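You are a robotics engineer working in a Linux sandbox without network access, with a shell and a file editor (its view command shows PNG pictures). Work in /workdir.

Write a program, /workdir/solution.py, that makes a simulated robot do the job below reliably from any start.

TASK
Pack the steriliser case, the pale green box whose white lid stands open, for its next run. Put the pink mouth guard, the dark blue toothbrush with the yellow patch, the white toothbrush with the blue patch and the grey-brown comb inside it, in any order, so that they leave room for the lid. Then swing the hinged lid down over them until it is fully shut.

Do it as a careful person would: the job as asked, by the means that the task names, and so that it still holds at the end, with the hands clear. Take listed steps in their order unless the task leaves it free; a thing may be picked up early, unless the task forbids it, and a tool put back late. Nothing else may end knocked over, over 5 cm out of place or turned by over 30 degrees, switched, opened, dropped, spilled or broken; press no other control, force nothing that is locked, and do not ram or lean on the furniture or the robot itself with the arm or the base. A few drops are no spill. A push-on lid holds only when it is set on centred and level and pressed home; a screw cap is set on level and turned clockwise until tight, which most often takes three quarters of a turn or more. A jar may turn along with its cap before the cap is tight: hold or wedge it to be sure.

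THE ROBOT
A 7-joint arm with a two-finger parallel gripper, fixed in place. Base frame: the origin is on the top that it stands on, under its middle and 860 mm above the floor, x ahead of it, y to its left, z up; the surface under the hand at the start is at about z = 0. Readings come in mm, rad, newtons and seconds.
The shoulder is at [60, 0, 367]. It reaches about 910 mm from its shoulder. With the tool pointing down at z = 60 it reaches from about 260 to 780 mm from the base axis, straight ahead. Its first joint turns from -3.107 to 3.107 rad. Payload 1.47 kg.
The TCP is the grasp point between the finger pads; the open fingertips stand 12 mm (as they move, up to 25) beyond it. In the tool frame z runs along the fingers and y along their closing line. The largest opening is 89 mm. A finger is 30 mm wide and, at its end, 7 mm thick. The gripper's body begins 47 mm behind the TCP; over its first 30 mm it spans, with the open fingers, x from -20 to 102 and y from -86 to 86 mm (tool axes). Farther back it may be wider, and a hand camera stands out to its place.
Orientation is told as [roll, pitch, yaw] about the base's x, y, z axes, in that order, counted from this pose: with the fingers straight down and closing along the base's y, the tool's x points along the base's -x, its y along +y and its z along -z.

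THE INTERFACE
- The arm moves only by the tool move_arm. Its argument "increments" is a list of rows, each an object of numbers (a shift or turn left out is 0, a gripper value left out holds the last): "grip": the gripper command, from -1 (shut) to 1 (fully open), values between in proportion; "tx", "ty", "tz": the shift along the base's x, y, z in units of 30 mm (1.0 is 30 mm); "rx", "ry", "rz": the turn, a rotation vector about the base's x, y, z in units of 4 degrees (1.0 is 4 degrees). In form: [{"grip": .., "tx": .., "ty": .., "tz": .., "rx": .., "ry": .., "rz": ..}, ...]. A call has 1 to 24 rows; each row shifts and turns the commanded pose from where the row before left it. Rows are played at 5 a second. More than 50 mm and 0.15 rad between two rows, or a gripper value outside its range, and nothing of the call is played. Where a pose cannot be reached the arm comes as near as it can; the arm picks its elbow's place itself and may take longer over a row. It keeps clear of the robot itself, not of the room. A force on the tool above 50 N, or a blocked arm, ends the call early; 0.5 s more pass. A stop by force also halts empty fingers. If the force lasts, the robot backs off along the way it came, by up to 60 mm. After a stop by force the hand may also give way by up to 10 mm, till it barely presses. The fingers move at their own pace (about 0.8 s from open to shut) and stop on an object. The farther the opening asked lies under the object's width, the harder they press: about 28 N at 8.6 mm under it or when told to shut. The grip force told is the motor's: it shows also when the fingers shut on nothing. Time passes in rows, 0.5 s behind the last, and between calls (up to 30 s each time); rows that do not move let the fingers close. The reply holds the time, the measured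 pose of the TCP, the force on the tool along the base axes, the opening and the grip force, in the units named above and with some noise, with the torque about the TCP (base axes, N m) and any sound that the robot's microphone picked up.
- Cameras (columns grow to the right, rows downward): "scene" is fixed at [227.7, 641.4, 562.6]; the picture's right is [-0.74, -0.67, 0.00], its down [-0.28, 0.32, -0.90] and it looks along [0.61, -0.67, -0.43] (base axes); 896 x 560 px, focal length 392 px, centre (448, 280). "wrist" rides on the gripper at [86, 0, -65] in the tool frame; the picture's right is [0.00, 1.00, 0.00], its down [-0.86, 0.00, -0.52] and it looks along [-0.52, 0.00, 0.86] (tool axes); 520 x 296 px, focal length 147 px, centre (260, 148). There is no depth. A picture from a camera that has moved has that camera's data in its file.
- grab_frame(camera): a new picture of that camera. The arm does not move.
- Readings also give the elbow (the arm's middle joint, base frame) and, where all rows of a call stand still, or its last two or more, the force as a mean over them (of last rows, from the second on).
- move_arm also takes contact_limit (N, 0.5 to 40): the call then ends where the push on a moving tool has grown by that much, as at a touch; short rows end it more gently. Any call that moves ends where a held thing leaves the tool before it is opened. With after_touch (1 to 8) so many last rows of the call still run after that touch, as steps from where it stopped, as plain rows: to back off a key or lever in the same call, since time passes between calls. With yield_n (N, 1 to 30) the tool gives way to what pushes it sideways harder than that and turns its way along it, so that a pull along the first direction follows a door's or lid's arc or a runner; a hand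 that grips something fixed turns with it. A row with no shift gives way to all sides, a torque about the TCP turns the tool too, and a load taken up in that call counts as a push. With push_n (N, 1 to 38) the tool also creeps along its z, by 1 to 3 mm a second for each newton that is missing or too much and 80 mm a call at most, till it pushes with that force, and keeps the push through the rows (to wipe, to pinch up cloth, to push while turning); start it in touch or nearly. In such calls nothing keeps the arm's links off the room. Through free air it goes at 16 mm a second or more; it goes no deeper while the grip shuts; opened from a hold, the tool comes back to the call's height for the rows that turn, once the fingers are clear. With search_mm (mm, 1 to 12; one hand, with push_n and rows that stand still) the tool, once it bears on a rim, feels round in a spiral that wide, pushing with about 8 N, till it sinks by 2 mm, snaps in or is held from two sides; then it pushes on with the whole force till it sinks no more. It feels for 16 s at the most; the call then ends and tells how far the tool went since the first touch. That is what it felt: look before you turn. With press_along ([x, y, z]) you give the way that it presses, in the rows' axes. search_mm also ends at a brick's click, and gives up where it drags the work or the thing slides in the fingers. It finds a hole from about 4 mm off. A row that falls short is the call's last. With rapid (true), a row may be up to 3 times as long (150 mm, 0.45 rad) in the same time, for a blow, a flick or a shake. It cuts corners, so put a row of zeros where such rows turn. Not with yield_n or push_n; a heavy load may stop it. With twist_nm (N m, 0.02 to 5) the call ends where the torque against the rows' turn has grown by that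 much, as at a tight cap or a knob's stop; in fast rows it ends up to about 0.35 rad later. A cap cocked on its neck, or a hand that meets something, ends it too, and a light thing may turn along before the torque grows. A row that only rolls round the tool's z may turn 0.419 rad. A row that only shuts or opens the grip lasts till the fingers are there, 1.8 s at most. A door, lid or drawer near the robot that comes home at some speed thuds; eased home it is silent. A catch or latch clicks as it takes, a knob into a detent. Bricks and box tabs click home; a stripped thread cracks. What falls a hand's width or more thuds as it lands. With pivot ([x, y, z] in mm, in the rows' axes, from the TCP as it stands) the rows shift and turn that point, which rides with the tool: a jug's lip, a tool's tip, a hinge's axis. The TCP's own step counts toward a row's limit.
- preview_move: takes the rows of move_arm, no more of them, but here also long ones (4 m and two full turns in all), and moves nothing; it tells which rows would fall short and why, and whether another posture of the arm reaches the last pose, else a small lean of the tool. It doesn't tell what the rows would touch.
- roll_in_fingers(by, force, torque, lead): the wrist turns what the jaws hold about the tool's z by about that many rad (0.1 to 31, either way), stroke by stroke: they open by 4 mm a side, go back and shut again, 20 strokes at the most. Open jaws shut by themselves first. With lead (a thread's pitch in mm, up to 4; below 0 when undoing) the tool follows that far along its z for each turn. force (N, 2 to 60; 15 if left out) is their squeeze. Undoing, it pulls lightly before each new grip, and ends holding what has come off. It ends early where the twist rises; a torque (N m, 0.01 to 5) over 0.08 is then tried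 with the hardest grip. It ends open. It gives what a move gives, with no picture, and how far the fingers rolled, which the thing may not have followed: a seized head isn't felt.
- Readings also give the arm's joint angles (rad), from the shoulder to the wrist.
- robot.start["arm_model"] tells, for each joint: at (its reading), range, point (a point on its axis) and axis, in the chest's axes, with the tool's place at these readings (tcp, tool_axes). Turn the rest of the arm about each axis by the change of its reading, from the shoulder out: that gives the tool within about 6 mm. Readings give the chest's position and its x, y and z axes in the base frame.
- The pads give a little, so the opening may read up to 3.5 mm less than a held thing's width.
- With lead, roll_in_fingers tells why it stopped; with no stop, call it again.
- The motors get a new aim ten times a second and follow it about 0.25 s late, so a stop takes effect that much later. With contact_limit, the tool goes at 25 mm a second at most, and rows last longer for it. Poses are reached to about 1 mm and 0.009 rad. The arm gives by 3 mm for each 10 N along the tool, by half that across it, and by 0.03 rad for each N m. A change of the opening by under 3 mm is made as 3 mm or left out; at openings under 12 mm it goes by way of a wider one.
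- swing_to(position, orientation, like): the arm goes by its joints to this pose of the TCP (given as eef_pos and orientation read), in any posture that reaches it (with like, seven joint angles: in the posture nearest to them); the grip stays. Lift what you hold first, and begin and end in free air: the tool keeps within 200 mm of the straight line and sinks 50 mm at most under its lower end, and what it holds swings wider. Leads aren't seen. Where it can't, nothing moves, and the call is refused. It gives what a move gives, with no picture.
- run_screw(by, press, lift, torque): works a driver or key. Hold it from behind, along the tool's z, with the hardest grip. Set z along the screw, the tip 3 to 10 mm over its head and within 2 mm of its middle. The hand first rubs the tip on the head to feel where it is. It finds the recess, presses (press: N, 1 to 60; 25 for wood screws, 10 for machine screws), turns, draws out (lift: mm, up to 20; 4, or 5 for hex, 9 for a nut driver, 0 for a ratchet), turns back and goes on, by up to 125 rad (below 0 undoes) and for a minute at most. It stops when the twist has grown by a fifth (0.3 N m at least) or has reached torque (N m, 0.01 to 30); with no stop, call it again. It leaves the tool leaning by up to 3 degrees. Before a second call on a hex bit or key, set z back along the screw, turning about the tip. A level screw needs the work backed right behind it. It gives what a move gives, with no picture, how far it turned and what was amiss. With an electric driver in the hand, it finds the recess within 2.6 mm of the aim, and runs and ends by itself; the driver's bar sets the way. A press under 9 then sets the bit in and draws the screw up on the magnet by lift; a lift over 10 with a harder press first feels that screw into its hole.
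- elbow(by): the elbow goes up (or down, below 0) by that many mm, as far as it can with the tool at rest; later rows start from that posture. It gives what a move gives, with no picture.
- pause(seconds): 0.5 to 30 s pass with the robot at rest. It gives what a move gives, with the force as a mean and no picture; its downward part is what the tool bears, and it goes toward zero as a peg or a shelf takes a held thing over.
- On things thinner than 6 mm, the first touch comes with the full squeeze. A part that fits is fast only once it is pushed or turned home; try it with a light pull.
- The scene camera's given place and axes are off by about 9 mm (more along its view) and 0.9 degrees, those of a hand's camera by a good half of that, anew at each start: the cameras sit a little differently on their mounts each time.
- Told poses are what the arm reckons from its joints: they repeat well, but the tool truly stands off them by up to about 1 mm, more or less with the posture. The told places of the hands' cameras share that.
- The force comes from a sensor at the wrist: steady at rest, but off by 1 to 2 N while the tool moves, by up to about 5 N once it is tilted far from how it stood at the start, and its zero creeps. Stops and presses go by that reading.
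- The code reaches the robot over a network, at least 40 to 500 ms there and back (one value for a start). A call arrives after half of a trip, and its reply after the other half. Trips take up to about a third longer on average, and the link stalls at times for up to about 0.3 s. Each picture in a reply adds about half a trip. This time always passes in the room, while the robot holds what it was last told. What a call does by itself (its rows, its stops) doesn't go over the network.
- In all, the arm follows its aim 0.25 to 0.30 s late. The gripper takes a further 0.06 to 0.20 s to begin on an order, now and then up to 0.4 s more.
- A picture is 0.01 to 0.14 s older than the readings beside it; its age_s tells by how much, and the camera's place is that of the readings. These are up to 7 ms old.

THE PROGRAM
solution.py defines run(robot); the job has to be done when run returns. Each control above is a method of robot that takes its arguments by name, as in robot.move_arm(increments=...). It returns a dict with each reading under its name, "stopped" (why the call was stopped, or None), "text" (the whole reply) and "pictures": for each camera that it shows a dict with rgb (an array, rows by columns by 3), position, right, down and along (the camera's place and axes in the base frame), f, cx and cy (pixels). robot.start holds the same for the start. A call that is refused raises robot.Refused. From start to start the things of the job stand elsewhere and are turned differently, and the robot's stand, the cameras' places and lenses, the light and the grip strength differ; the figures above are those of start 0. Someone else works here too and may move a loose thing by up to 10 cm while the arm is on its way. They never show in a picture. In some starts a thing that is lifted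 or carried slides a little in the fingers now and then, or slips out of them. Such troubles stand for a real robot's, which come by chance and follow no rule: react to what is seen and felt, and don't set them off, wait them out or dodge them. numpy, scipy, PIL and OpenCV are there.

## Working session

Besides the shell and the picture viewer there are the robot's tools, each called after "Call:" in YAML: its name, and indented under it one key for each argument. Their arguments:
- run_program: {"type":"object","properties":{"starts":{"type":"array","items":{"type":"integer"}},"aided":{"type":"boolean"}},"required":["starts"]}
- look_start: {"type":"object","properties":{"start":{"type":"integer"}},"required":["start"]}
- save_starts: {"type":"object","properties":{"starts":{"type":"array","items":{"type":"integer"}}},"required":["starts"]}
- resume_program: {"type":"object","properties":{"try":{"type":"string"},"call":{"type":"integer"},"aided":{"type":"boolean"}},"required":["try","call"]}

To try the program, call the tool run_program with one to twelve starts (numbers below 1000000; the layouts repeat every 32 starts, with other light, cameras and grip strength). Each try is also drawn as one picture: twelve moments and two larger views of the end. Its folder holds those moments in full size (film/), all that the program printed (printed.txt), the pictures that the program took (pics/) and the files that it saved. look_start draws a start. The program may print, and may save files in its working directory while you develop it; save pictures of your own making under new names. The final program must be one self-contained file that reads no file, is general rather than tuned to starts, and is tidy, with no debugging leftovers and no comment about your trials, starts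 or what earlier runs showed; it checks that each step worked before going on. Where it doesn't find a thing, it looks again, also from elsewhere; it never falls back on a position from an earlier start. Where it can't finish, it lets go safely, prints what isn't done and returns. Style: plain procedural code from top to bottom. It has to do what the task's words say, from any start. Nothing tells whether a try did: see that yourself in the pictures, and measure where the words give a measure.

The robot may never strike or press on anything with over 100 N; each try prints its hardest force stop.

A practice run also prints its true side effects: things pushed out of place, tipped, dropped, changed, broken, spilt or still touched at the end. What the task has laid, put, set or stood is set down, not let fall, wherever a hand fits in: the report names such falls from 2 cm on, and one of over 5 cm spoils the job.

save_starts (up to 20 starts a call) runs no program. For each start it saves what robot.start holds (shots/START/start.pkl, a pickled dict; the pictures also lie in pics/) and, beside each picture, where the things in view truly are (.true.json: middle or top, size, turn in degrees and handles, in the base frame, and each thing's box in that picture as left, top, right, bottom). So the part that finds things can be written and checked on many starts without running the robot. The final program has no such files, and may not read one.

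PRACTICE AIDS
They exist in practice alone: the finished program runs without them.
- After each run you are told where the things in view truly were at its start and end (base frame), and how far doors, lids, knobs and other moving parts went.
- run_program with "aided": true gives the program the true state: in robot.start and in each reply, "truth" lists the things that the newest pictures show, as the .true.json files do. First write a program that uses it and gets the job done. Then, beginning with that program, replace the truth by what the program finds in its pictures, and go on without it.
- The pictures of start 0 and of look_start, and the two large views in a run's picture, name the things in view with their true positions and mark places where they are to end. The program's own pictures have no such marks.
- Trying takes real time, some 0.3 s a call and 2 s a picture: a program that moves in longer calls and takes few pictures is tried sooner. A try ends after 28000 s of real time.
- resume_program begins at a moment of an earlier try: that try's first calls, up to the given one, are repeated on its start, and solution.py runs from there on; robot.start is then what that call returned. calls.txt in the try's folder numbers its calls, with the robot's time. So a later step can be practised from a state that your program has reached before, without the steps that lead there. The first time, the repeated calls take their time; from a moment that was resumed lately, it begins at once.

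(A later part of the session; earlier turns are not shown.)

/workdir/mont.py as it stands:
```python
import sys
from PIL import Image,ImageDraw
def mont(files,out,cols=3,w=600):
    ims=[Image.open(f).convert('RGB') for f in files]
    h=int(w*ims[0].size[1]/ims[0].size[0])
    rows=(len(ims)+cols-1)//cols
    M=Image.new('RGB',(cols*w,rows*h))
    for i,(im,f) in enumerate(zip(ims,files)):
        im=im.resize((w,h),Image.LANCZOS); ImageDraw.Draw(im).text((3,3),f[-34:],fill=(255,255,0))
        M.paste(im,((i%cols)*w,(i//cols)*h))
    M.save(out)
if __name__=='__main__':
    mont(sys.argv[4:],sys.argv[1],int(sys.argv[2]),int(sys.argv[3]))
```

Call:
run_program:
  starts: [124,125,126,127,128,129,130,131,132,133,134,135]

```text
start 124: the program ran to its end; ended at 319 s after 157 calls; force stops 0; side effects: none; picture: runs/028_start124/film.png
truly, at the start (base frame, mm): mouth guard middle [355.0, 494.0, 6.0], turned 25.0 degrees; UV steriliser middle [493.0, 134.0, 35.0], turned -84.0 degrees; toothbrush middle [383.0, 314.0, 6.0], turned -47.0 degrees; toothbrush middle [315.0, 334.0, 6.0], turned -47.0 degrees; comb middle [517.0, 412.0, 3.0], turned 123.0 degrees; UV steriliser lid middle [575.0, 142.0, 145.0], turned to 100.0 degrees (shut 0.0, open 105.0); red gel nail stand middle [339.0, 14.0, 13.0], turned -135.0 degrees; teal gel nail stand middle [233.0, -21.0, 13.0], turned -135.0 degrees; nail lamp start button middle [438.0, -184.0, 94.0], slid to -0.0 (shut 0.0, open 3.0); gold ring middle [573.0, 304.0, 3.0], turned -135.0 degrees
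truly, at the end (base frame, mm): UV steriliser middle [493.0, 134.0, 35.0], turned -84.0 degrees; UV steriliser lid middle [487.0, 133.0, 76.0], turned to -0.0 degrees (shut 0.0, open 105.0); UV steriliser cord middle [582.0, 61.0, 14.0]; red gel nail stand middle [339.0, 14.0, 13.0], turned -135.0 degrees; brass hoop middle [629.0, 233.0, 3.0], turned -135.0 degrees; gold ring middle [573.0, 304.0, 3.0], turned -135.0 degrees; UV steriliser plug middle [615.0, -49.0, 22.0], turned -136.0 degrees; nail lamp start button middle [438.0, -184.0, 94.0], slid to -0.0 (shut 0.0, open 3.0); teal gel nail stand middle [233.0, -21.0, 13.0], turned -135.0 degrees; ultrasonic bath start button middle [741.0, 270.0, 55.0], slid to -0.0 (shut 0.0, open 3.0); nail lamp middle [437.0, -182.0, 46.0], turned -135.0 degrees; silver bangle middle [679.0, 325.0, 4.0], turned -135.0 degrees; ultrasonic bath lid middle [829.0, 231.0, 114.0], turned to -0.0 degrees (shut 0.0, open 105.0); nail polish bottle middle [240.0, -141.0, 36.0], turned -135.0 degrees; water jug middle [643.0, 474.0, 73.0], turned 115.0 degrees; nail polish bottle middle [184.0, -113.0, 36.0], turned -115.0 degrees
truly, parts that move: UV steriliser lid turns from 0 (shut) to 105 (open) degrees: 100 at the start, -0 to 100.3 on the way, -0 at the end; nail lamp start button slides from 0 (shut) to 3 (open) mm: -0 at the start, -0 to -0 on the way, -0 at the end; ultrasonic bath start button slides from 0 (shut) to 3 (open) mm: -0 at the start, -0 to -0 on the way, -0 at the end; ultrasonic bath lid turns from 0 (shut) to 105 (open) degrees: -0 at the start, -0 to -0 on the way, -0 at the end; UV steriliser start button slides from 0 (shut) to 3 (open) mm: -0 at the start, -0 to -0 on the way, -0 at the end
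The case is packed and its lid is shut.

start 125: the program ran to its end; ended at 332 s after 152 calls; force stops 0; side effects: none; picture: runs/028_start125/film.png
truly, at the start (base frame, mm): mouth guard middle [230.0, 103.0, 6.0], turned 138.0 degrees; UV steriliser middle [485.0, 120.0, 35.0], turned 120.0 degrees; toothbrush middle [348.0, 278.0, 6.0], turned -47.0 degrees; toothbrush middle [280.0, 299.0, 6.0], turned -47.0 degrees; comb middle [376.0, 444.0, 3.0], turned 75.0 degrees; UV steriliser lid middle [413.0, 79.0, 145.0], turned to 100.0 degrees (shut 0.0, open 105.0)
truly, at the end (base frame, mm): UV steriliser middle [485.0, 120.0, 35.0], turned 120.0 degrees; UV steriliser lid middle [490.0, 124.0, 76.0], turned to -0.0 degrees (shut 0.0, open 105.0); brass hoop middle [594.0, 198.0, 3.0], turned -135.0 degrees; UV steriliser cord middle [489.0, 10.0, 21.0]; gold ring middle [537.0, 269.0, 3.0], turned -135.0 degrees; ultrasonic bath start button middle [706.0, 235.0, 55.0], slid to -0.0 (shut 0.0, open 3.0); ultrasonic bath lid middle [794.0, 196.0, 114.0], turned to -0.0 degrees (shut 0.0, open 105.0); silver bangle middle [643.0, 290.0, 4.0], turned -135.0 degrees; UV steriliser plug middle [580.0, -84.0, 22.0], turned -135.0 degrees; ultrasonic bath middle [791.0, 199.0, 55.0], turned -135.0 degrees; water jug middle [608.0, 439.0, 73.0], turned 115.0 degrees; red gel nail stand middle [304.0, -21.0, 13.0], turned -135.0 degrees; ultrasonic bath plug middle [894.0, 26.0, 130.0], turned -135.0 degrees; nail lamp start button middle [403.0, -219.0, 94.0], slid to -0.0 (shut 0.0, open 3.0); ultrasonic bath cord middle [877.0, 66.0, 29.0]; nail lamp middle [402.0, -218.0, 46.0], turned -135.0 degrees
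truly, parts that move: UV steriliser lid turns from 0 (shut) to 105 (open) degrees: 100 at the start, -0 to 103.9 on the way, -0 at the end; ultrasonic bath start button slides from 0 (shut) to 3 (open) mm: -0 at the start, -0 to -0 on the way, -0 at the end; ultrasonic bath lid turns from 0 (shut) to 105 (open) degrees: -0 at the start, -0 to -0 on the way, -0 at the end; nail drawer slides from 0 (shut) to 400 (open) mm: 0 at the start, 0 to 0 on the way, 0 at the end; UV steriliser start button slides from 0 (shut) to 3 (open) mm: -0 at the start, -0 to -0 on the way, -0 at the end; nail lamp start button slides from 0 (shut) to 3 (open) mm: -0 at the start, -0 to -0 on the way, -0 at the end
The case is packed and its lid is shut.

start 126: the program ran to its end; ended at 451 s after 191 calls; force stops 0; side effects: none; picture: runs/028_start126/film.png
truly, at the start (base frame, mm): mouth guard middle [128.0, -168.0, 6.0], turned 51.0 degrees; UV steriliser middle [177.0, -438.0, 35.0], turned 113.0 degrees; toothbrush middle [314.0, -383.0, 6.0], turned -137.0 degrees; toothbrush middle [334.0, -315.0, 6.0], turned -137.0 degrees; comb middle [475.0, -322.0, 3.0], turned 33.0 degrees; UV steriliser lid middle [101.0, -471.0, 145.0], turned to 100.1 degrees (shut 0.0, open 105.0); UV steriliser cord middle [40.0, -520.0, 16.0]; gold ring middle [304.0, -573.0, 3.0], turned 135.0 degrees; brass hoop middle [233.0, -629.0, 3.0], turned 135.0 degrees; red gel nail stand middle [14.0, -339.0, 13.0], turned 135.0 degrees; ultrasonic bath start button middle [270.0, -741.0, 55.0], slid to -0.0 (shut 0.0, open 3.0); UV steriliser plug middle [-49.0, -615.0, 22.0], turned 135.0 degrees; nail lamp start button middle [-184.0, -438.0, 94.0], slid to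 -0.0 (shut 0.0, open 3.0)
truly, at the end (base frame, mm): UV steriliser middle [175.0, -439.0, 35.0], turned 113.0 degrees; UV steriliser lid middle [181.0, -437.0, 76.0], turned to -0.0 degrees (shut 0.0, open 105.0); gold ring middle [304.0, -573.0, 3.0], turned 135.0 degrees; UV steriliser cord middle [38.0, -520.0, 17.0]; brass hoop middle [233.0, -629.0, 3.0], turned 135.0 degrees; red gel nail stand middle [14.0, -339.0, 13.0], turned 135.0 degrees; silver bangle middle [325.0, -679.0, 4.0], turned 135.0 degrees; ultrasonic bath start button middle [270.0, -741.0, 55.0], slid to -0.0 (shut 0.0, open 3.0); water jug middle [474.0, -643.0, 73.0], turned 25.0 degrees; teal gel nail stand middle [-21.0, -233.0, 13.0], turned 135.0 degrees; UV steriliser plug middle [-50.0, -615.0, 22.0], turned 136.0 degrees; nail lamp start button middle [-184.0, -438.0, 94.0], slid to -0.0 (shut 0.0, open 3.0); ultrasonic bath lid middle [231.0, -829.0, 114.0], turned to -0.0 degrees (shut 0.0, open 105.0)
truly, parts that move: UV steriliser lid turns from 0 (shut) to 105 (open) degrees: 100.1 at the start, -0 to 102.4 on the way, -0 at the end; ultrasonic bath start button slides from 0 (shut) to 3 (open) mm: -0 at the start, -0 to -0 on the way, -0 at the end; nail lamp start button slides from 0 (shut) to 3 (open) mm: -0 at the start, -0 to -0 on the way, -0 at the end; ultrasonic bath lid turns from 0 (shut) to 105 (open) degrees: -0 at the start, -0 to -0 on the way, -0 at the end; UV steriliser start button slides from 0 (shut) to 3 (open) mm: -0 at the start, -0 to -0 on the way, -0 at the end; wax warmer dial turns from 0 (shut) to 240 (open) degrees: 0 at the start, 0 to 0 on the way, 0 at the end
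The comb slipped out of the fingers.
The case is packed and its lid is shut.

start 127: the program ran to its end; ended at 316 s after 144 calls; force stops 0; side effects: none; picture: runs/028_start127/film.png
truly, at the start (base frame, mm): mouth guard middle [235.0, 90.0, 6.0], turned 40.0 degrees; UV steriliser middle [426.0, -161.0, 35.0], turned -172.0 degrees; toothbrush middle [492.0, -49.0, 6.0], turned -92.0 degrees; toothbrush middle [459.0, 13.0, 6.0], turned -92.0 degrees; comb middle [622.0, 98.0, 3.0], turned -141.0 degrees; UV steriliser lid middle [438.0, -243.0, 145.0], turned to 100.1 degrees (shut 0.0, open 105.0); UV steriliser start button middle [372.0, -101.0, 35.0], slid to -0.0 (shut 0.0, open 3.0); UV steriliser plug middle [350.0, -308.0, 22.0], turned 179.0 degrees; red gel nail stand middle [250.0, -230.0, 13.0], turned 180.0 degrees; gold ring middle [620.0, -190.0, 3.0], turned 180.0 degrees; brass hoop middle [610.0, -280.0, 3.0], turned 180.0 degrees; teal gel nail stand middle [150.0, -180.0, 13.0], turned 180.0 degrees; ultrasonic bath start button middle [715.0, -333.0, 55.0], slid to -0.0 (shut 0.0, open 3.0)
truly, at the end (base frame, mm): UV steriliser middle [427.0, -163.0, 35.0], turned -172.0 degrees; UV steriliser lid middle [426.0, -157.0, 76.0], turned to -0.0 degrees (shut 0.0, open 105.0); UV steriliser start button middle [373.0, -103.0, 35.0], slid to -0.0 (shut 0.0, open 3.0); UV steriliser cord middle [393.0, -257.0, 43.0]; UV steriliser plug middle [350.0, -309.0, 22.0], turned 179.0 degrees; red gel nail stand middle [250.0, -230.0, 13.0], turned 180.0 degrees; gold ring middle [620.0, -190.0, 3.0], turned 180.0 degrees; brass hoop middle [610.0, -280.0, 3.0], turned 180.0 degrees; teal gel nail stand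 middle [150.0, -180.0, 13.0], turned 180.0 degrees; silver bangle middle [710.0, -250.0, 4.0], turned 180.0 degrees; water jug middle [790.0, -120.0, 73.0], turned 70.0 degrees; ultrasonic bath start button middle [715.0, -333.0, 55.0], slid to -0.0 (shut 0.0, open 3.0); nail polish bottle middle [50.0, -210.0, 36.0], turned -160.0 degrees; nail polish bottle middle [70.0, -270.0, 36.0], turned 180.0 degrees
truly, parts that move: UV steriliser lid turns from 0 (shut) to 105 (open) degrees: 100.1 at the start, -0 to 102.6 on the way, -0 at the end; UV steriliser start button slides from 0 (shut) to 3 (open) mm: -0 at the start, -0 to -0 on the way, -0 at the end; ultrasonic bath start button slides from 0 (shut) to 3 (open) mm: -0 at the start, -0 to -0 on the way, -0 at the end; ultrasonic bath lid turns from 0 (shut) to 105 (open) degrees: -0 at the start, -0 to -0 on the way, -0 at the end; nail lamp start button slides from 0 (shut) to 3 (open) mm: -0 at the start, -0 to -0 on the way, -0 at the end; nail drawer slides from 0 (shut) to 400 (open) mm: 0 at the start, 0 to 0 on the way, 0 at the end; battery drawer slides from 0 (shut) to 400 (open) mm: 0 at the start, 0 to 0 on the way, 0 at the end
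The case is packed and its lid is shut.

start 128: the program ran to its end; ended at 321 s after 148 calls; force stops 0; side effects: none; picture: runs/028_start128/film.png
truly, at the start (base frame, mm): mouth guard middle [341.0, 127.0, 6.0], turned -28.0 degrees; UV steriliser middle [535.0, -299.0, 38.0], turned -96.0 degrees; toothbrush middle [592.0, -49.0, 6.0], turned -92.0 degrees; toothbrush middle [559.0, 13.0, 6.0], turned -92.0 degrees; comb middle [749.0, 34.0, 3.0], turned 102.0 degrees; UV steriliser lid middle [622.0, -306.0, 147.0], turned to 103.5 degrees (shut 0.0, open 105.0); nail lamp start button middle [280.0, -440.0, 94.0], slid to -0.0 (shut 0.0, open 3.0); nail lamp middle [280.0, -438.0, 46.0], turned 180.0 degrees; red gel nail stand middle [350.0, -230.0, 13.0], turned 180.0 degrees; UV steriliser start button middle [464.0, -337.0, 39.0], slid to -0.0 (shut 0.0, open 3.0); nail polish bottle middle [170.0, -270.0, 36.0], turned 180.0 degrees; teal gel nail stand middle [250.0, -180.0, 13.0], turned 180.0 degrees; nail polish bottle middle [150.0, -210.0, 36.0], turned -160.0 degrees; nail lamp plug middle [230.0, -614.0, 130.0], turned 180.0 degrees; UV steriliser plug middle [500.0, -477.0, 21.0], turned 170.0 degrees; wax warmer middle [40.0, -415.0, 58.0], turned 180.0 degrees
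truly, at the end (base frame, mm): UV steriliser middle [537.0, -298.0, 38.0], turned -97.0 degrees; UV steriliser lid middle [531.0, -296.0, 79.0], turned to -0.0 degrees (shut 0.0, open 105.0); UV steriliser start button middle [465.0, -335.0, 39.0], slid to -0.0 (shut 0.0, open 3.0); UV steriliser cord middle [577.0, -391.0, 12.0]; UV steriliser plug middle [501.0, -477.0, 21.0], turned 170.0 degrees; red gel nail stand middle [350.0, -230.0, 13.0], turned 180.0 degrees; nail lamp start button middle [280.0, -440.0, 94.0], slid to -0.0 (shut 0.0, open 3.0); brass hoop middle [710.0, -280.0, 3.0], turned 180.0 degrees; nail lamp middle [280.0, -438.0, 46.0], turned 180.0 degrees; gold ring middle [720.0, -190.0, 3.0], turned 180.0 degrees; teal gel nail stand middle [250.0, -180.0, 13.0], turned 180.0 degrees; ultrasonic bath start button middle [815.0, -333.0, 55.0], slid to -0.0 (shut 0.0, open 3.0); nail polish bottle middle [170.0, -270.0, 36.0], turned 180.0 degrees; ultrasonic bath lid middle [850.0, -423.0, 114.0], turned to -0.0 degrees (shut 0.0, open 105.0); silver bangle middle [810.0, -250.0, 4.0], turned 180.0 degrees; nail polish bottle middle [150.0, -210.0, 36.0], turned -160.0 degrees
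truly, parts that move: UV steriliser lid turns from 0 (shut) to 105 (open) degrees: 103.5 at the start, -0 to 104.6 on the way, -0 at the end; nail lamp start button slides from 0 (shut) to 3 (open) mm: -0 at the start, -0 to -0 on the way, -0 at the end; UV steriliser start button slides from 0 (shut) to 3 (open) mm: -0 at the start, -0 to -0 on the way, -0 at the end; wax warmer dial turns from 0 (shut) to 240 (open) degrees: 0 at the start, 0 to 0 on the way, 0 at the end; ultrasonic bath start button slides from 0 (shut) to 3 (open) mm: -0 at the start, -0 to -0 on the way, -0 at the end; ultrasonic bath lid turns from 0 (shut) to 105 (open) degrees: -0 at the start, -0 to -0 on the way, -0 at the end; nail drawer slides from 0 (shut) to 400 (open) mm: 0 at the start, 0 to 0 on the way, 0 at the end; battery drawer slides from 0 (shut) to 400 (open) mm: 0 at the start, 0 to 0 on the way, 0 at the end
The case is packed and its lid is shut.

start 129: the program ran to its end; ended at 409 s after 204 calls; force stops 0; side effects: comb was dropped, not set down; comb was let fall 5 cm into its place; picture: runs/028_start129/film.png
truly, at the start (base frame, mm): mouth guard middle [210.0, 124.0, 6.0], turned -79.0 degrees; UV steriliser middle [457.0, 156.0, 35.0], turned 131.0 degrees; toothbrush middle [383.0, 314.0, 6.0], turned -47.0 degrees; toothbrush middle [315.0, 334.0, 6.0], turned -47.0 degrees; comb middle [199.0, 371.0, 3.0], turned -132.0 degrees; UV steriliser lid middle [395.0, 101.0, 145.0], turned to 100.1 degrees (shut 0.0, open 105.0); UV steriliser start button middle [478.0, 234.0, 35.0], slid to -0.0 (shut 0.0, open 3.0)
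truly, at the end (base frame, mm): UV steriliser middle [457.0, 156.0, 35.0], turned 131.0 degrees; UV steriliser lid middle [462.0, 160.0, 76.0], turned to -0.0 degrees (shut 0.0, open 105.0); UV steriliser plug middle [421.0, 42.0, 22.0], turned -134.0 degrees; UV steriliser cord middle [405.0, 73.0, 10.0]; gold ring middle [573.0, 304.0, 3.0], turned -135.0 degrees; brass hoop middle [629.0, 233.0, 3.0], turned -135.0 degrees; ultrasonic bath start button middle [741.0, 270.0, 55.0], slid to -0.0 (shut 0.0, open 3.0); red gel nail stand middle [339.0, 14.0, 13.0], turned -135.0 degrees; silver bangle middle [679.0, 325.0, 4.0], turned -135.0 degrees; ultrasonic bath lid middle [829.0, 231.0, 114.0], turned to -0.0 degrees (shut 0.0, open 105.0); water jug middle [643.0, 474.0, 73.0], turned 115.0 degrees; ultrasonic bath middle [826.0, 234.0, 55.0], turned -135.0 degrees; nail lamp start button middle [438.0, -184.0, 94.0], slid to -0.0 (shut 0.0, open 3.0); teal gel nail stand middle [233.0, -21.0, 13.0], turned -135.0 degrees; nail lamp middle [437.0, -182.0, 46.0], turned -135.0 degrees
truly, parts that move: UV steriliser lid turns from 0 (shut) to 105 (open) degrees: 100.1 at the start, -0 to 100.2 on the way, -0 at the end; UV steriliser start button slides from 0 (shut) to 3 (open) mm: -0 at the start, -0 to -0 on the way, -0 at the end; ultrasonic bath start button slides from 0 (shut) to 3 (open) mm: -0 at the start, -0 to -0 on the way, -0 at the end; ultrasonic bath lid turns from 0 (shut) to 105 (open) degrees: -0 at the start, -0 to -0 on the way, -0 at the end; nail lamp start button slides from 0 (shut) to 3 (open) mm: -0 at the start, -0 to -0 on the way, -0 at the end; wax warmer dial turns from 0 (shut) to 240 (open) degrees: 0 at the start, 0 to 0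 on the way, 0 at the end
The comb slipped out of the fingers.
The white toothbrush slipped out of the fingers.
Not done: the comb fell into the case instead of being set down.
The case is packed and its lid is shut.

start 130: the program ran to its end; ended at 299 s after 141 calls; force stops 0; side effects: uv box plug tipped; picture: runs/028_start130/film.png
truly, at the start (base frame, mm): mouth guard middle [238.0, 387.0, 6.0], turned -29.0 degrees; UV steriliser middle [457.0, 161.0, 38.0], turned 128.0 degrees; toothbrush middle [383.0, 314.0, 6.0], turned -47.0 degrees; toothbrush middle [315.0, 334.0, 6.0], turned -47.0 degrees; comb middle [389.0, 565.0, 3.0], turned -106.0 degrees; UV steriliser lid middle [387.0, 109.0, 147.0], turned to 104.3 degrees (shut 0.0, open 105.0)
truly, at the end (base frame, mm): UV steriliser middle [456.0, 160.0, 38.0], turned 129.0 degrees; UV steriliser lid middle [460.0, 165.0, 79.0], turned to -0.0 degrees (shut 0.0, open 105.0); UV steriliser cord middle [446.0, 83.0, 18.0]; gold ring middle [573.0, 304.0, 3.0], turned -135.0 degrees; brass hoop middle [629.0, 233.0, 3.0], turned -135.0 degrees; UV steriliser plug middle [371.0, 45.0, 29.0], turned -73.0 degrees; ultrasonic bath start button middle [741.0, 270.0, 55.0], slid to -0.0 (shut 0.0, open 3.0); red gel nail stand middle [316.0, 32.0, 13.0], turned -118.0 degrees; silver bangle middle [679.0, 325.0, 4.0], turned -135.0 degrees; ultrasonic bath lid middle [829.0, 231.0, 114.0], turned to -0.0 degrees (shut 0.0, open 105.0); water jug middle [643.0, 474.0, 73.0], turned 115.0 degrees; ultrasonic bath middle [826.0, 235.0, 55.0], turned -135.0 degrees; nail lamp start button middle [438.0, -184.0, 94.0], slid to -0.0 (shut 0.0, open 3.0); teal gel nail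 stand middle [233.0, -21.0, 13.0], turned -135.0 degrees; nail lamp middle [437.0, -182.0, 46.0], turned -135.0 degrees
truly, parts that move: UV steriliser lid turns from 0 (shut) to 105 (open) degrees: 104.3 at the start, -0 to 105 on the way, -0 at the end; UV steriliser start button slides from 0 (shut) to 3 (open) mm: -0 at the start, -0 to -0 on the way, -0 at the end; ultrasonic bath start button slides from 0 (shut) to 3 (open) mm: -0 at the start, -0 to -0 on the way, -0 at the end; nail lamp start button slides from 0 (shut) to 3 (open) mm: -0 at the start, -0 to -0 on the way, -0 at the end; ultrasonic bath lid turns from 0 (shut) to 105 (open) degrees: -0 at the start, -0 to -0 on the way, -0 at the end
The case is packed and its lid is shut.

start 131: the program ran to its end; ended at 340 s after 144 calls; force stops 0; side effects: none; picture: runs/028_start131/film.png
truly, at the start (base frame, mm): mouth guard middle [252.0, 179.0, 6.0], turned -67.0 degrees; UV steriliser middle [491.0, 138.0, 35.0], turned 129.0 degrees; toothbrush middle [383.0, 314.0, 6.0], turned -47.0 degrees; toothbrush middle [315.0, 334.0, 6.0], turned -47.0 degrees; comb middle [130.0, 310.0, 3.0], turned -132.0 degrees; UV steriliser lid middle [427.0, 86.0, 145.0], turned to 100.1 degrees (shut 0.0, open 105.0)
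truly, at the end (base frame, mm): UV steriliser middle [491.0, 138.0, 35.0], turned 129.0 degrees; UV steriliser lid middle [496.0, 142.0, 76.0], turned to -0.0 degrees (shut 0.0, open 105.0); UV steriliser cord middle [513.0, 31.0, 21.0]; brass hoop middle [629.0, 233.0, 3.0], turned -135.0 degrees; gold ring middle [573.0, 304.0, 3.0], turned -135.0 degrees; ultrasonic bath start button middle [741.0, 270.0, 55.0], slid to -0.0 (shut 0.0, open 3.0); UV steriliser plug middle [615.0, -49.0, 22.0], turned -133.0 degrees; silver bangle middle [679.0, 325.0, 4.0], turned -135.0 degrees; ultrasonic bath lid middle [829.0, 231.0, 114.0], turned to -0.0 degrees (shut 0.0, open 105.0); red gel nail stand middle [339.0, 14.0, 13.0], turned -135.0 degrees; ultrasonic bath middle [826.0, 235.0, 55.0], turned -135.0 degrees; water jug middle [643.0, 474.0, 73.0], turned 115.0 degrees; nail lamp start button middle [438.0, -184.0, 94.0], slid to -0.0 (shut 0.0, open 3.0); nail lamp middle [437.0, -182.0, 46.0], turned -135.0 degrees; teal gel nail stand middle [233.0, -21.0, 13.0], turned -135.0 degrees
truly, parts that move: UV steriliser lid turns from 0 (shut) to 105 (open) degrees: 100.1 at the start, -0 to 100.3 on the way, -0 at the end; UV steriliser start button slides from 0 (shut) to 3 (open) mm: -0 at the start, -0 to -0 on the way, -0 at the end; nail lamp start button slides from 0 (shut) to 3 (open) mm: -0 at the start, -0 to -0 on the way, -0 at the end; ultrasonic bath start button slides from 0 (shut) to 3 (open) mm: -0 at the start, -0 to -0 on the way, -0 at the end; ultrasonic bath lid turns from 0 (shut) to 105 (open) degrees: -0 at the start, -0 to -0 on the way, -0 at the end
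The comb slipped out of the fingers.
Not done: the comb fell into the case instead of being set down.
The case is packed and its lid is shut.

start 132: the program ran to its end; ended at 316 s after 149 calls; force stops 0; side effects: none; picture: runs/028_start132/film.png
truly, at the start (base frame, mm): mouth guard middle [264.0, 92.0, 6.0], turned 153.0 degrees; UV steriliser middle [474.0, -206.0, 35.0], turned -117.0 degrees; toothbrush middle [492.0, -49.0, 6.0], turned -92.0 degrees; toothbrush middle [459.0, 13.0, 6.0], turned -92.0 degrees; comb middle [654.0, 53.0, 3.0], turned 5.0 degrees; UV steriliser lid middle [547.0, -244.0, 145.0], turned to 100.1 degrees (shut 0.0, open 105.0); UV steriliser start button middle [394.0, -216.0, 35.0], slid to -0.0 (shut 0.0, open 3.0); red gel nail stand middle [250.0, -230.0, 13.0], turned 180.0 degrees; gold ring middle [620.0, -190.0, 3.0], turned 180.0 degrees; ultrasonic bath start button middle [715.0, -333.0, 55.0], slid to -0.0 (shut 0.0, open 3.0); nail lamp start button middle [180.0, -440.0, 94.0], slid to -0.0 (shut 0.0, open 3.0)
truly, at the end (base frame, mm): UV steriliser middle [475.0, -207.0, 35.0], turned -117.0 degrees; UV steriliser lid middle [469.0, -204.0, 76.0], turned to -0.0 degrees (shut 0.0, open 105.0); UV steriliser start button middle [395.0, -217.0, 35.0], slid to -0.0 (shut 0.0, open 3.0); UV steriliser cord middle [538.0, -274.0, 31.0]; UV steriliser plug middle [548.0, -306.0, 22.0], turned -179.0 degrees; gold ring middle [620.0, -190.0, 3.0], turned 180.0 degrees; red gel nail stand middle [250.0, -230.0, 13.0], turned 180.0 degrees; brass hoop middle [610.0, -280.0, 3.0], turned 180.0 degrees; ultrasonic bath start button middle [715.0, -333.0, 55.0], slid to -0.0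 (shut 0.0, open 3.0); silver bangle middle [710.0, -250.0, 4.0], turned 180.0 degrees; teal gel nail stand middle [150.0, -180.0, 13.0], turned 180.0 degrees; nail lamp start button middle [180.0, -440.0, 94.0], slid to -0.0 (shut 0.0, open 3.0); water jug middle [790.0, -120.0, 73.0], turned 70.0 degrees; ultrasonic bath lid middle [750.0, -423.0, 114.0], turned to -0.0 degrees (shut 0.0, open 105.0); nail lamp middle [180.0, -438.0, 46.0], turned 180.0 degrees; ultrasonic bath middle [750.0, -419.0, 55.0], turned 180.0 degrees
truly, parts that move: UV steriliser lid turns from 0 (shut) to 105 (open) degrees: 100.1 at the start, -0 to 100.4 on the way, -0 at the end; UV steriliser start button slides from 0 (shut) to 3 (open) mm: -0 at the start, -0 to -0 on the way, -0 at the end; ultrasonic bath start button slides from 0 (shut) to 3 (open) mm: -0 at the start, -0 to -0 on the way, -0 at the end; nail lamp start button slides from 0 (shut) to 3 (open) mm: -0 at the start, -0 to -0 on the way, -0 at the end; ultrasonic bath lid turns from 0 (shut) to 105 (open) degrees: -0 at the start, -0 to -0 on the way, -0 at the end; nail drawer slides from 0 (shut) to 400 (open) mm: 0 at the start, 0 to 0 on the way, 0 at the end; battery drawer slides from 0 (shut) to 400 (open) mm: 0 at the start, 0 to 0 on the way, 0 at the end
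The case is packed and its lid is shut.

start 133: the program ran to its end; ended at 362 s after 157 calls; force stops 0; side effects: none; picture: runs/028_start133/film.png
truly, at the start (base frame, mm): mouth guard middle [226.0, -191.0, 6.0], turned 60.0 degrees; UV steriliser middle [191.0, -505.0, 35.0], turned -140.0 degrees; toothbrush middle [384.0, -454.0, 6.0], turned -137.0 degrees; toothbrush middle [405.0, -386.0, 6.0], turned -137.0 degrees; comb middle [611.0, -481.0, 3.0], turned -114.0 degrees; UV steriliser lid middle [245.0, -568.0, 145.0], turned to 100.1 degrees (shut 0.0, open 105.0); UV steriliser start button middle [113.0, -483.0, 35.0], slid to -0.0 (shut 0.0, open 3.0); UV steriliser plug middle [195.0, -613.0, 22.0], turned 134.0 degrees; gold ring middle [375.0, -643.0, 3.0], turned 135.0 degrees
truly, at the end (base frame, mm): UV steriliser middle [191.0, -505.0, 35.0], turned -140.0 degrees; UV steriliser lid middle [187.0, -500.0, 76.0], turned to -0.0 degrees (shut 0.0, open 105.0); UV steriliser start button middle [113.0, -483.0, 35.0], slid to -0.0 (shut 0.0, open 3.0); UV steriliser cord middle [256.0, -579.0, 36.0]; UV steriliser plug middle [195.0, -613.0, 22.0], turned 134.0 degrees; red gel nail stand middle [85.0, -410.0, 13.0], turned 135.0 degrees; teal gel nail stand middle [49.0, -304.0, 13.0], turned 135.0 degrees; nail lamp middle [-112.0, -508.0, 46.0], turned 135.0 degrees; brass hoop middle [304.0, -700.0, 3.0], turned 135.0 degrees; gold ring middle [375.0, -643.0, 3.0], turned 135.0 degrees; nail polish bottle middle [-71.0, -311.0, 36.0], turned 135.0 degrees; nail polish bottle middle [-42.0, -255.0, 36.0], turned 155.0 degrees; ultrasonic bath start button middle [341.0, -812.0, 55.0], slid to -0.0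 (shut 0.0, open 3.0); silver bangle middle [396.0, -750.0, 4.0], turned 135.0 degrees
truly, parts that move: UV steriliser lid turns from 0 (shut) to 105 (open) degrees: 100.1 at the start, -0 to 100.3 on the way, -0 at the end; UV steriliser start button slides from 0 (shut) to 3 (open) mm: -0 at the start, -0 to -0 on the way, -0 at the end; nail lamp start button slides from 0 (shut) to 3 (open) mm: -0 at the start, -0 to -0 on the way, -0 at the end; ultrasonic bath start button slides from 0 (shut) to 3 (open) mm: -0 at the start, -0 to -0 on the way, -0 at the end; nail drawer slides from 0 (shut) to 400 (open) mm: 0 at the start, 0 to 0 on the way, 0 at the end; ultrasonic bath lid turns from 0 (shut) to 105 (open) degrees: -0 at the start, -0 to -0 on the way, -0 at the end; battery drawer slides from 0 (shut) to 400 (open) mm: 0 at the start, 0 to 0 on the way, 0 at the end; wax warmer dial turns from 0 (shut) to 240 (open) degrees: 0 at the start, 0 to 0 on the way, 0 at the end
The case is packed and its lid is shut.

start 134: the program ran to its end; ended at 350 s after 166 calls; force stops 0; side effects: none; picture: runs/028_start134/film.png
truly, at the start (base frame, mm): mouth guard middle [191.0, -79.0, 6.0], turned 174.0 degrees; UV steriliser middle [395.0, -274.0, 38.0], turned 70.0 degrees; toothbrush middle [442.0, -49.0, 6.0], turned -92.0 degrees; toothbrush middle [409.0, 13.0, 6.0], turned -92.0 degrees; comb middle [585.0, 90.0, 3.0], turned -145.0 degrees; UV steriliser lid middle [318.0, -243.0, 148.0], turned to 100.7 degrees (shut 0.0, open 105.0); UV steriliser cord middle [355.0, -342.0, 19.0]; UV steriliser plug middle [350.0, -466.0, 22.0], turned -180.0 degrees; nail lamp start button middle [130.0, -440.0, 94.0],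 slid to -0.0 (shut 0.0, open 3.0); brass hoop middle [560.0, -280.0, 3.0], turned 180.0 degrees; red gel nail stand middle [200.0, -230.0, 13.0], turned 180.0 degrees; make-up remover bottle middle [390.0, -550.0, 674.0], turned 180.0 degrees; sonic fluid bottle middle [475.0, -550.0, 666.0], turned 173.0 degrees; gold ring middle [570.0, -190.0, 3.0], turned 180.0 degrees; sun lotion bottle middle [305.0, -550.0, 681.0], turned -173.0 degrees; ultrasonic bath lid middle [700.0, -423.0, 114.0], turned to -0.0 degrees (shut 0.0, open 105.0)
truly, at the end (base frame, mm): UV steriliser middle [391.0, -275.0, 38.0], turned 70.0 degrees; UV steriliser lid middle [398.0, -276.0, 79.0], turned to -0.0 degrees (shut 0.0, open 105.0); UV steriliser cord middle [350.0, -342.0, 19.0]; brass hoop middle [560.0, -280.0, 3.0], turned 180.0 degrees; UV steriliser plug middle [348.0, -465.0, 21.0], turned -177.0 degrees; gold ring middle [570.0, -190.0, 3.0], turned 180.0 degrees; ultrasonic bath lid middle [700.0, -423.0, 114.0], turned to -0.0 degrees (shut 0.0, open 105.0); red gel nail stand middle [200.0, -230.0, 13.0], turned 180.0 degrees; silver bangle middle [660.0, -250.0, 4.0], turned 180.0 degrees; ultrasonic bath middle [700.0, -419.0, 55.0], turned 180.0 degrees; nail lamp start button middle [130.0, -440.0, 94.0], slid to -0.0 (shut 0.0, open 3.0); water jug middle [740.0, -120.0, 73.0], turned 70.0 degrees; nail lamp middle [130.0, -438.0, 46.0], turned 180.0 degrees; ultrasonic bath plug middle [650.0, -614.0, 130.0], turned 180.0 degrees; teal gel nail stand middle [100.0, -180.0, 13.0], turned 180.0 degrees; ultrasonic bath cord middle [667.0, -574.0, 29.0]
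truly, parts that move: UV steriliser lid turns from 0 (shut) to 105 (open) degrees: 100.7 at the start, -0 to 100.7 on the way, -0 at the end; nail lamp start button slides from 0 (shut) to 3 (open) mm: -0 at the start, -0 to -0 on the way, -0 at the end; ultrasonic bath lid turns from 0 (shut) to 105 (open) degrees: -0 at the start, -0 to -0 on the way, -0 at the end; ultrasonic bath start button slides from 0 (shut) to 3 (open) mm: -0 at the start, -0 to -0 on the way, -0 at the end; nail drawer slides from 0 (shut) to 400 (open) mm: 0 at the start, 0 to 0 on the way, 0 at the end; UV steriliser start button slides from 0 (shut) to 3 (open) mm: -0 at the start, -0 to -0 on the way, -0 at the end; wax warmer dial turns from 0 (shut) to 240 (open) degrees: 0 at the start, 0 to 0 on the way, 0 at the end; battery drawer slides from 0 (shut) to 400 (open) mm: 0 at the start, 0 to 0 on the way, 0 at the end
The case is packed and its lid is shut.

start 135: the program ran to its end; ended at 309 s after 155 calls; force stops 0; side effects: none; picture: runs/028_start135/film.png
truly, at the start (base frame, mm): mouth guard middle [97.0, -187.0, 6.0], turned 20.0 degrees; UV steriliser middle [121.0, -487.0, 35.0], turned 87.0 degrees; toothbrush middle [314.0, -383.0, 6.0], turned -137.0 degrees; toothbrush middle [334.0, -315.0, 6.0], turned -137.0 degrees; comb middle [389.0, -199.0, 3.0], turned -31.0 degrees; UV steriliser lid middle [38.0, -483.0, 145.0], turned to 100.1 degrees (shut 0.0, open 105.0); UV steriliser start button middle [190.0, -445.0, 35.0], slid to -0.0 (shut 0.0, open 3.0); UV steriliser cord middle [26.0, -539.0, 14.0]; brass hoop middle [233.0, -629.0, 3.0], turned 135.0 degrees; gold ring middle [304.0, -573.0, 3.0], turned 135.0 degrees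; UV steriliser plug middle [-49.0, -615.0, 22.0], turned 135.0 degrees; red gel nail stand middle [14.0, -339.0, 13.0], turned 135.0 degrees; ultrasonic bath lid middle [231.0, -829.0, 114.0], turned to -0.0 degrees (shut 0.0, open 105.0); nail lamp start button middle [-184.0, -438.0, 94.0], slid to -0.0 (shut 0.0, open 3.0); silver bangle middle [325.0, -679.0, 4.0], turned 135.0 degrees; water jug middle [474.0, -643.0, 73.0], turned 25.0 degrees
truly, at the end (base frame, mm): UV steriliser middle [121.0, -487.0, 35.0], turned 87.0 degrees; UV steriliser lid middle [127.0, -488.0, 76.0], turned to -0.0 degrees (shut 0.0, open 105.0); UV steriliser start button middle [190.0, -445.0, 35.0], slid to -0.0 (shut 0.0, open 3.0); UV steriliser cord middle [26.0, -539.0, 14.0]; brass hoop middle [233.0, -629.0, 3.0], turned 135.0 degrees; gold ring middle [304.0, -573.0, 3.0], turned 135.0 degrees; red gel nail stand middle [14.0, -339.0, 13.0], turned 135.0 degrees; UV steriliser plug middle [-49.0, -616.0, 22.0], turned 135.0 degrees; silver bangle middle [325.0, -679.0, 4.0], turned 135.0 degrees; nail lamp start button middle [-184.0, -438.0, 94.0], slid to -0.0 (shut 0.0, open 3.0); water jug middle [474.0, -643.0, 73.0], turned 25.0 degrees; teal gel nail stand middle [-21.0, -233.0, 13.0], turned 135.0 degrees; nail lamp middle [-182.0, -437.0, 46.0], turned 135.0 degrees
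truly, parts that move: UV steriliser lid turns from 0 (shut) to 105 (open) degrees: 100.1 at the start, -0 to 100.3 on the way, -0 at the end; UV steriliser start button slides from 0 (shut) to 3 (open) mm: -0 at the start, -0 to -0 on the way, -0 at the end; ultrasonic bath lid turns from 0 (shut) to 105 (open) degrees: -0 at the start, -0 to -0 on the way, -0 at the end; nail lamp start button slides from 0 (shut) to 3 (open) mm: -0 at the start, -0 to -0 on the way, -0 at the end; ultrasonic bath start button slides from 0 (shut) to 3 (open) mm: -0 at the start, -0 to -0 on the way, -0 at the end; wax warmer dial turns from 0 (shut) to 240 (open) degrees: 0 at the start, 0 to 0 on the way, 0 at the end
The case is packed and its lid is shut.
```

```bash
cd /workdir; for r in 028_start129 028_start131 024_start103 028_start126 026_start122 028_start132; do echo "== $r"; sed -n 11,40p runs/$r/calls.txt | awk '{printf "%s:%s%s ", $1, $2, substr($4,1,1)}'; echo; done; echo; grep -l slipped runs/*/log.txt | while read f; do echo "== $f"; grep -B3 slipped $f | cut -c1-150 | sed 's/ q\[.*\]//' ; done | head -120
```

```text
== 028_start129
11:17.7g 12:20.0p 13:26.1m 14:26.2g 15:27.3p 16:30.0m 17:31.3m 18:32.9m 19:34.1m 20:35.5m 21:37.8m 22:38.4p 23:39.7m 24:52.1m 25:54.8m 26:54.9g 27:58.2m 28:59.7m 29:60.1p 30:63.1m 31:65.0m 32:65.1g 33:69.9p 34:71.5m 35:73.7m 36:73.8g 37:75.5p 38:81.4m 39:81.6g 40:82.6p 
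== 028_start131
11:21.3g 12:23.9p 13:30.2m 14:30.6g 15:32.1p 16:35.0m 17:36.5m 18:38.4m 19:39.8m 20:41.5m 21:44.0m 22:44.9p 23:46.4m 24:56.0m 25:67.3m 26:67.7g 27:72.9m 28:76.7m 29:78.2m 30:79.4m 31:80.0p 32:83.7m 33:85.8m 34:86.2g 35:91.5p 36:93.5m 37:95.7m 38:96.0g 39:97.8p 40:104.2m 
== 024_start103
11:15.1p 12:17.7m 13:17.8g 14:20.1p 15:21.6m 16:23.6m 17:23.7g 18:26.1p 19:32.1m 20:32.2g 21:33.2p 22:35.9m 23:37.1m 24:38.4m 25:39.6m 26:41.0m 27:43.2m 28:43.8p 29:45.0m 30:56.9m 31:61.2m 32:62.5m 33:62.8p 34:64.2m 35:66.2m 36:66.3g 37:71.2p 38:73.0m 39:75.7m 40:75.7g 
== 028_start126
11:22.8g 12:25.5p 13:32.1m 14:32.6g 15:34.2p 16:38.1m 17:39.9m 18:42.0m 19:43.7m 20:45.5m 21:48.1m 22:49.0p 23:50.6m 24:56.5m 25:57.9m 26:58.6p 27:61.4m 28:63.9m 29:64.3g 30:69.3p 31:70.1p 32:72.1m 33:75.5m 34:76.0g 35:80.9p 36:87.4m 37:87.8g 38:92.5p 39:94.1m 40:95.7m 
== 026_start122
11:18.9g 12:21.5p 13:27.6m 14:27.7g 15:28.9p 16:30.9m 17:31.1g 18:33.5p 19:39.6m 20:39.7g 21:40.9p 22:43.6m 23:44.8m 24:46.2m 25:47.4m 26:48.8m 27:51.1m 28:51.8p 29:53.0m 30:59.4m 31:60.7m 32:61.1p 33:63.7m 34:65.8m 35:65.9g 36:71.0p 37:71.4p 38:73.1m 39:75.6m 40:75.7g 
== 028_start132
11:16.7g 12:18.8p 13:24.8m 14:24.9g 15:25.9p 16:28.0m 17:28.1g 18:30.2p 19:36.2m 20:36.2g 21:37.3p 22:39.9m 23:41.2m 24:42.5m 25:43.7m 26:45.1m 27:47.3m 28:47.9p 29:49.1m 30:59.9m 31:66.5m 32:66.5g 33:71.3m 34:76.2m 35:77.2m 36:78.5m 37:80.5m 38:80.5p 39:82.2m 40:83.8m 

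== runs/014_start85/log.txt
  way [[149.0, 291.0, 136.0], [537.0, 121.0, 136.0], [537.0, 121.0, 136.0], [537.0, 121.0, 136.0]]
   t60 carry comb p[148, 290, 136] e0.6 w30.0 F[0.4, -0.1, 0.0]  
   t72 carry comb p[394, 183, 136] e31.2 w0.0 F[-0.3, -0.1, 0.1] STOP stopped in row 22: the h
The comb slipped out of the fingers.
== runs/014_start90/log.txt
   t113 grasp blue toothbrush p[644, -54, 29] e0.7 w30.4 F[0.6, 0.0, 0.2]  
   t114 grasp blue toothbrush p[644, -54, 29] e0.4 w10.8 F[0.6, 0.1, 0.1]  
   t116 grasp blue toothbrush p[656, -56, 69] e0.9 w0.0 F[0.3, 0.0, 0.2]  STOP stopped in row 6: the held thing
The blue toothbrush slipped out of the fingers.
--
  way [[568.0, 10.0, 129.0], [500.0, 36.0, 129.0], [494.0, -202.0, 129.0], [494.0, -202.0, 129.0], [494.0, -202.0, 129.0]]
   t222 carry white toothbrush p[568, 10, 129] e0.7 w9.7 F[0.1, -0.2, -0.5] 
   t223 carry white toothbrush p[567, 10, 129] e126.2 w0.0 F[-0.3, -0.1, -0.2]  STOP stopped in row 1: the held
The white toothbrush slipped out of the fingers.
--
   t292 grasp white toothbrush p[570, -31, 29] e2.1 w30.4 F[-0.1, 0.0, -0.3]  
   t294 grasp white toothbrush p[570, -31, 29] e1.0 w10.4 F[0.0, 0.1, -0.2]  
   t295 grasp white toothbrush p[570, -26, 51] e18.9 w0.0 F[0.3, 0.4, -0.6]  STOP stopped in row 4: the held th
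The white toothbrush slipped out of the fingers.
--
  way [[574.0, -14.0, 136.0], [500.0, 36.0, 136.0], [489.0, -248.0, 136.0], [489.0, -248.0, 136.0], [489.0, -248.0, 136.0]]
   t379 carry white toothbrush p[574, -14, 135] e0.8 w9.7 F[0.0, 0.2, -1.2]  
   t383 carry white toothbrush p[500, 33, 136] e126.6 w0.0 F[0.2, 0.0, -0.5] STOP stopped in row
The white toothbrush slipped out of the fingers.
== runs/014_start91/log.txt
  way [[457.0, 568.0, 139.0], [460.0, 155.0, 139.0], [460.0, 155.0, 139.0], [460.0, 155.0, 139.0]]
   t36 carry comb p[457, 568, 139] e0.6 w30.0 F[-0.1, 0.0, 0.2]  
   t48 carry comb p[460, 278, 140] e1.1 w0.0 F[0.1, 0.1, 0.0]  STOP stopped in row 24: the held thing left the 
The comb slipped out of the fingers.
== runs/020_start4/log.txt
   t191 grasp blue toothbrush p[530, -49, 29] e1.3 w17.6 F[0.2, -0.4, -0.2]  TOUCH
   t192 grasp blue toothbrush p[530, -49, 29] e0.1 w10.5 F[0.4, -0.5, -0.6]  
   t194 grasp blue toothbrush p[534, -42, 58] e11.6 w0.0 F[0.4, -0.4, -0.4]  STOP stopped in row 5: the held t
The blue toothbrush slipped out of the fingers.
== runs/022_start3/log.txt
  see#32 carry: comb 0.00 [505, 148, 122] [124, -14, 8] err [-5, 0, 0] t11
  release comb (180, 20, 0, [14.0, -6.0, 66.0], 6, 28, 18)
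   t536 lower comb p[485, 156, 90] e11.1 w0.0 F[-0.6, -0.1, 0.2]  TOUCH
The comb slipped out of the fingers.
== runs/023_start19/log.txt
  way [[217.0, 368.0, 127.0], [545.0, 151.0, 127.0], [545.0, 151.0, 127.0], [545.0, 151.0, 127.0]]
   t44 carry comb p[217, 369, 128] e0.6 w30.1 F[0.0, 0.0, -0.2]  
   t53 carry comb p[397, 248, 127] e8.5 w0.0 F[-0.7, -0.1, -0.2] STOP stopped in row 24: the hel
The comb slipped out of the fingers.
== runs/023_start23/log.txt
   t45 carry comb p[358, 461, 128] e0.5 w30.0 F[0.0, 0.1, -0.4]  
   t58 carry comb p[545, 277, 127] e1.2 w30.0 F[0.2, -0.1, -0.1]  
   t60 carry comb p[540, 216, 128] e97.4 w0.0 F[0.1, 0.0, 0.0]  STOP stopped in row 6: the held thing left the
The comb slipped out of the fingers.
== runs/023_start24/log.txt
  way [[452.0, 557.0, 130.0], [462.0, 175.0, 130.0], [462.0, 175.0, 130.0], [462.0, 175.0, 130.0]]
   t49 carry comb p[451, 557, 130] e0.5 w30.0 F[0.1, -0.2, -0.1]  
   t58 carry comb p[458, 334, 130] e64.0 w0.0 F[-0.1, -0.1, 0.0]  STOP stopped in row 19: the held thing left t
The comb slipped out of the fingers.
== runs/025_start8/log.txt
  case check 0.53 5.7
  release blue toothbrush (0, 0, 15, [-10.0, 12.0, 51.0], 10, 21, 7)
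   t334 lower blue toothbrush p[461, 90, 77] e8.7 w0.0 F[0.0, 0.1, 0.6]  STOP stopped in row 18: the held thin
The blue toothbrush slipped out of the fingers.
--
  release white toothbrush (180, 0, 0, [-12.0, -9.0, 44.0], 8, 19, 6)
  way [[289.0, 304.0, 129.0], [483.0, 120.0, 129.0], [483.0, 120.0, 129.0], [483.0, 120.0, 129.0]]
   t370 carry white toothbrush p[289, 304, 129] e0.3 w0.0 F[-0.1, 0.0, 0.2] STOP stopped in row 
The white toothbrush slipped out of the fingers.
--
  release mouth guard (-105, 0, 0, [30.0, -7.0, 38.0], 12, 19, 6)
  way [[279.0, 385.0, 125.0], [449.0, 144.0, 125.0], [449.0, 144.0, 125.0], [449.0, 144.0, 123.0]]
   t523 carry mouth guard p[279, 385, 125] e0.6 w46.9 F[-0.5, 0.5, 0.0]  STOP stopped in row 3: the held thing 
The mouth guard slipped out of the fingers.
== runs/027_start4/log.txt
  way [[266.0, 103.0, 125.0], [436.0, -223.0, 125.0], [436.0, -223.0, 125.0], [436.0, -223.0, 123.0]]
   t294 carry mouth guard p[266, 103, 126] e0.8 w59.6 F[0.5, -0.3, -0.5]  
   t297 carry mouth guard p[292, 55, 125] e221.1 w36.3 F[0.3, 0.1, -0.7] STOP stopped in row 5:
The mouth guard slipped out of the fingers.
```

View /workdir/runs/028_start131/film.png

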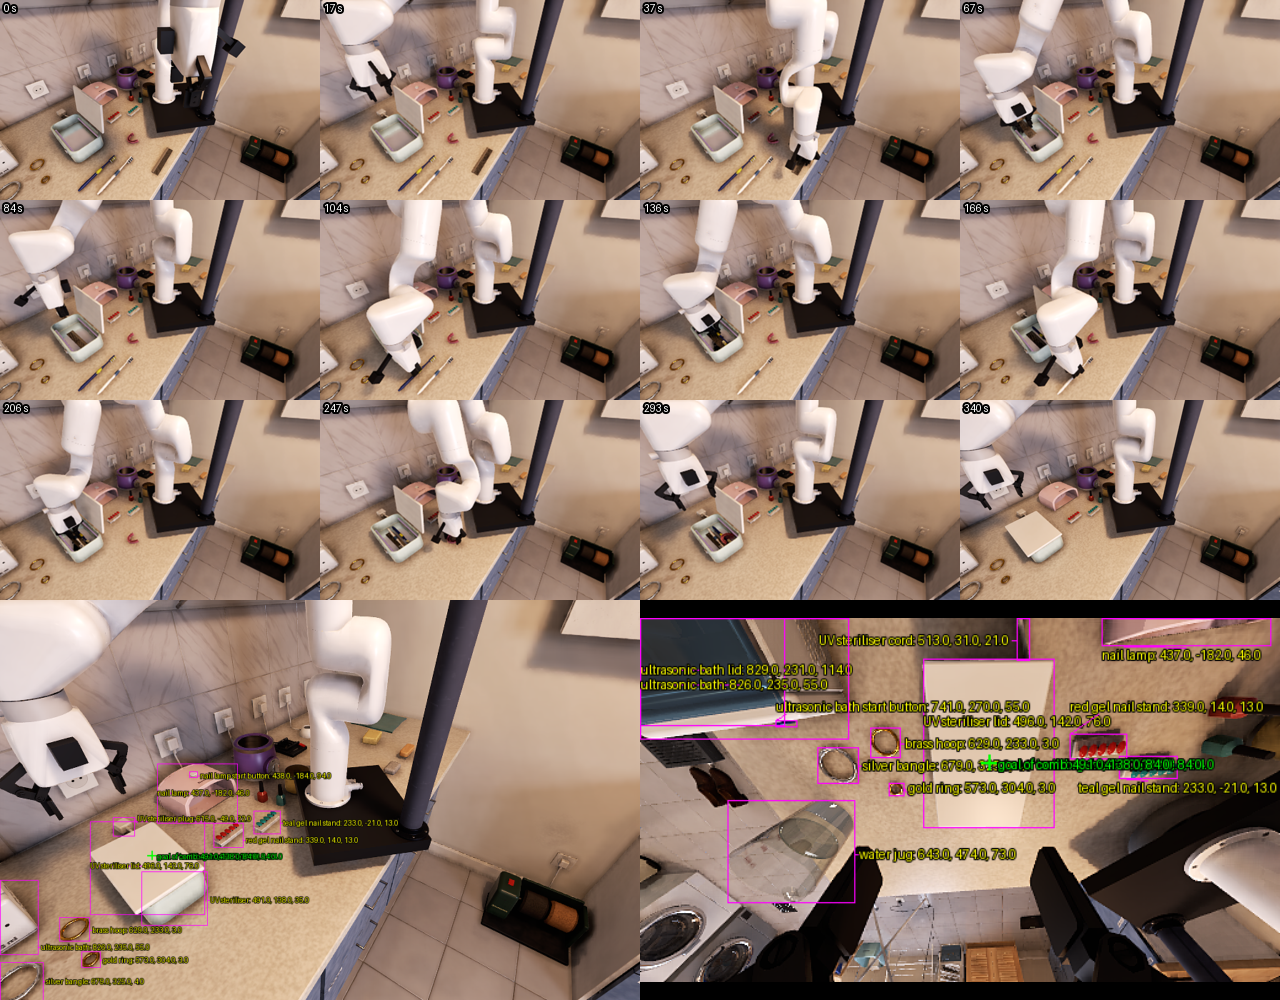

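```bash
cd /workdir && ls runs/028_start129/pics | grep png | head -9 | tr '\n' ' '; ls runs/028_start131/pics | grep png | head -9 | tr '\n' ' '; ./py mont.py v/m.jpg 2 780 runs/028_start129/pics/027_wrist.png runs/028_start129/pics/033_wrist.png runs/028_start131/pics/027_wrist.png runs/028_start131/pics/035_wrist.png
```

```text
000_scene.png 000_wrist.png 005_wrist.png 008_wrist.png 013_wrist.png 018_wrist.png 033_wrist.png 041_wrist.png 046_wrist.png 000_scene.png 000_wrist.png 005_wrist.png 008_wrist.png 014_wrist.png 019_wrist.png 035_wrist.png 046_wrist.png 051_wrist.png   File "/workdir/mont.py", line 13, in <module>
    mont(sys.argv[4:],sys.argv[1],int(sys.argv[2]),int(sys.argv[3]))
  File "/workdir/mont.py", line 4, in mont
    ims=[Image.open(f).convert('RGB') for f in files]
    fp = builtins.open(filename, "rb")
FileNotFoundError: [Errno 2] No such file or directory: 'runs/028_start129/pics/027_wrist.png'
```

```bash
cd /workdir && ./py mont.py v/m.jpg 2 780 runs/028_start129/pics/033_wrist.png runs/028_start129/pics/041_wrist.png runs/028_start131/pics/035_wrist.png runs/028_start131/pics/046_wrist.png
```

```text
(no output)
```

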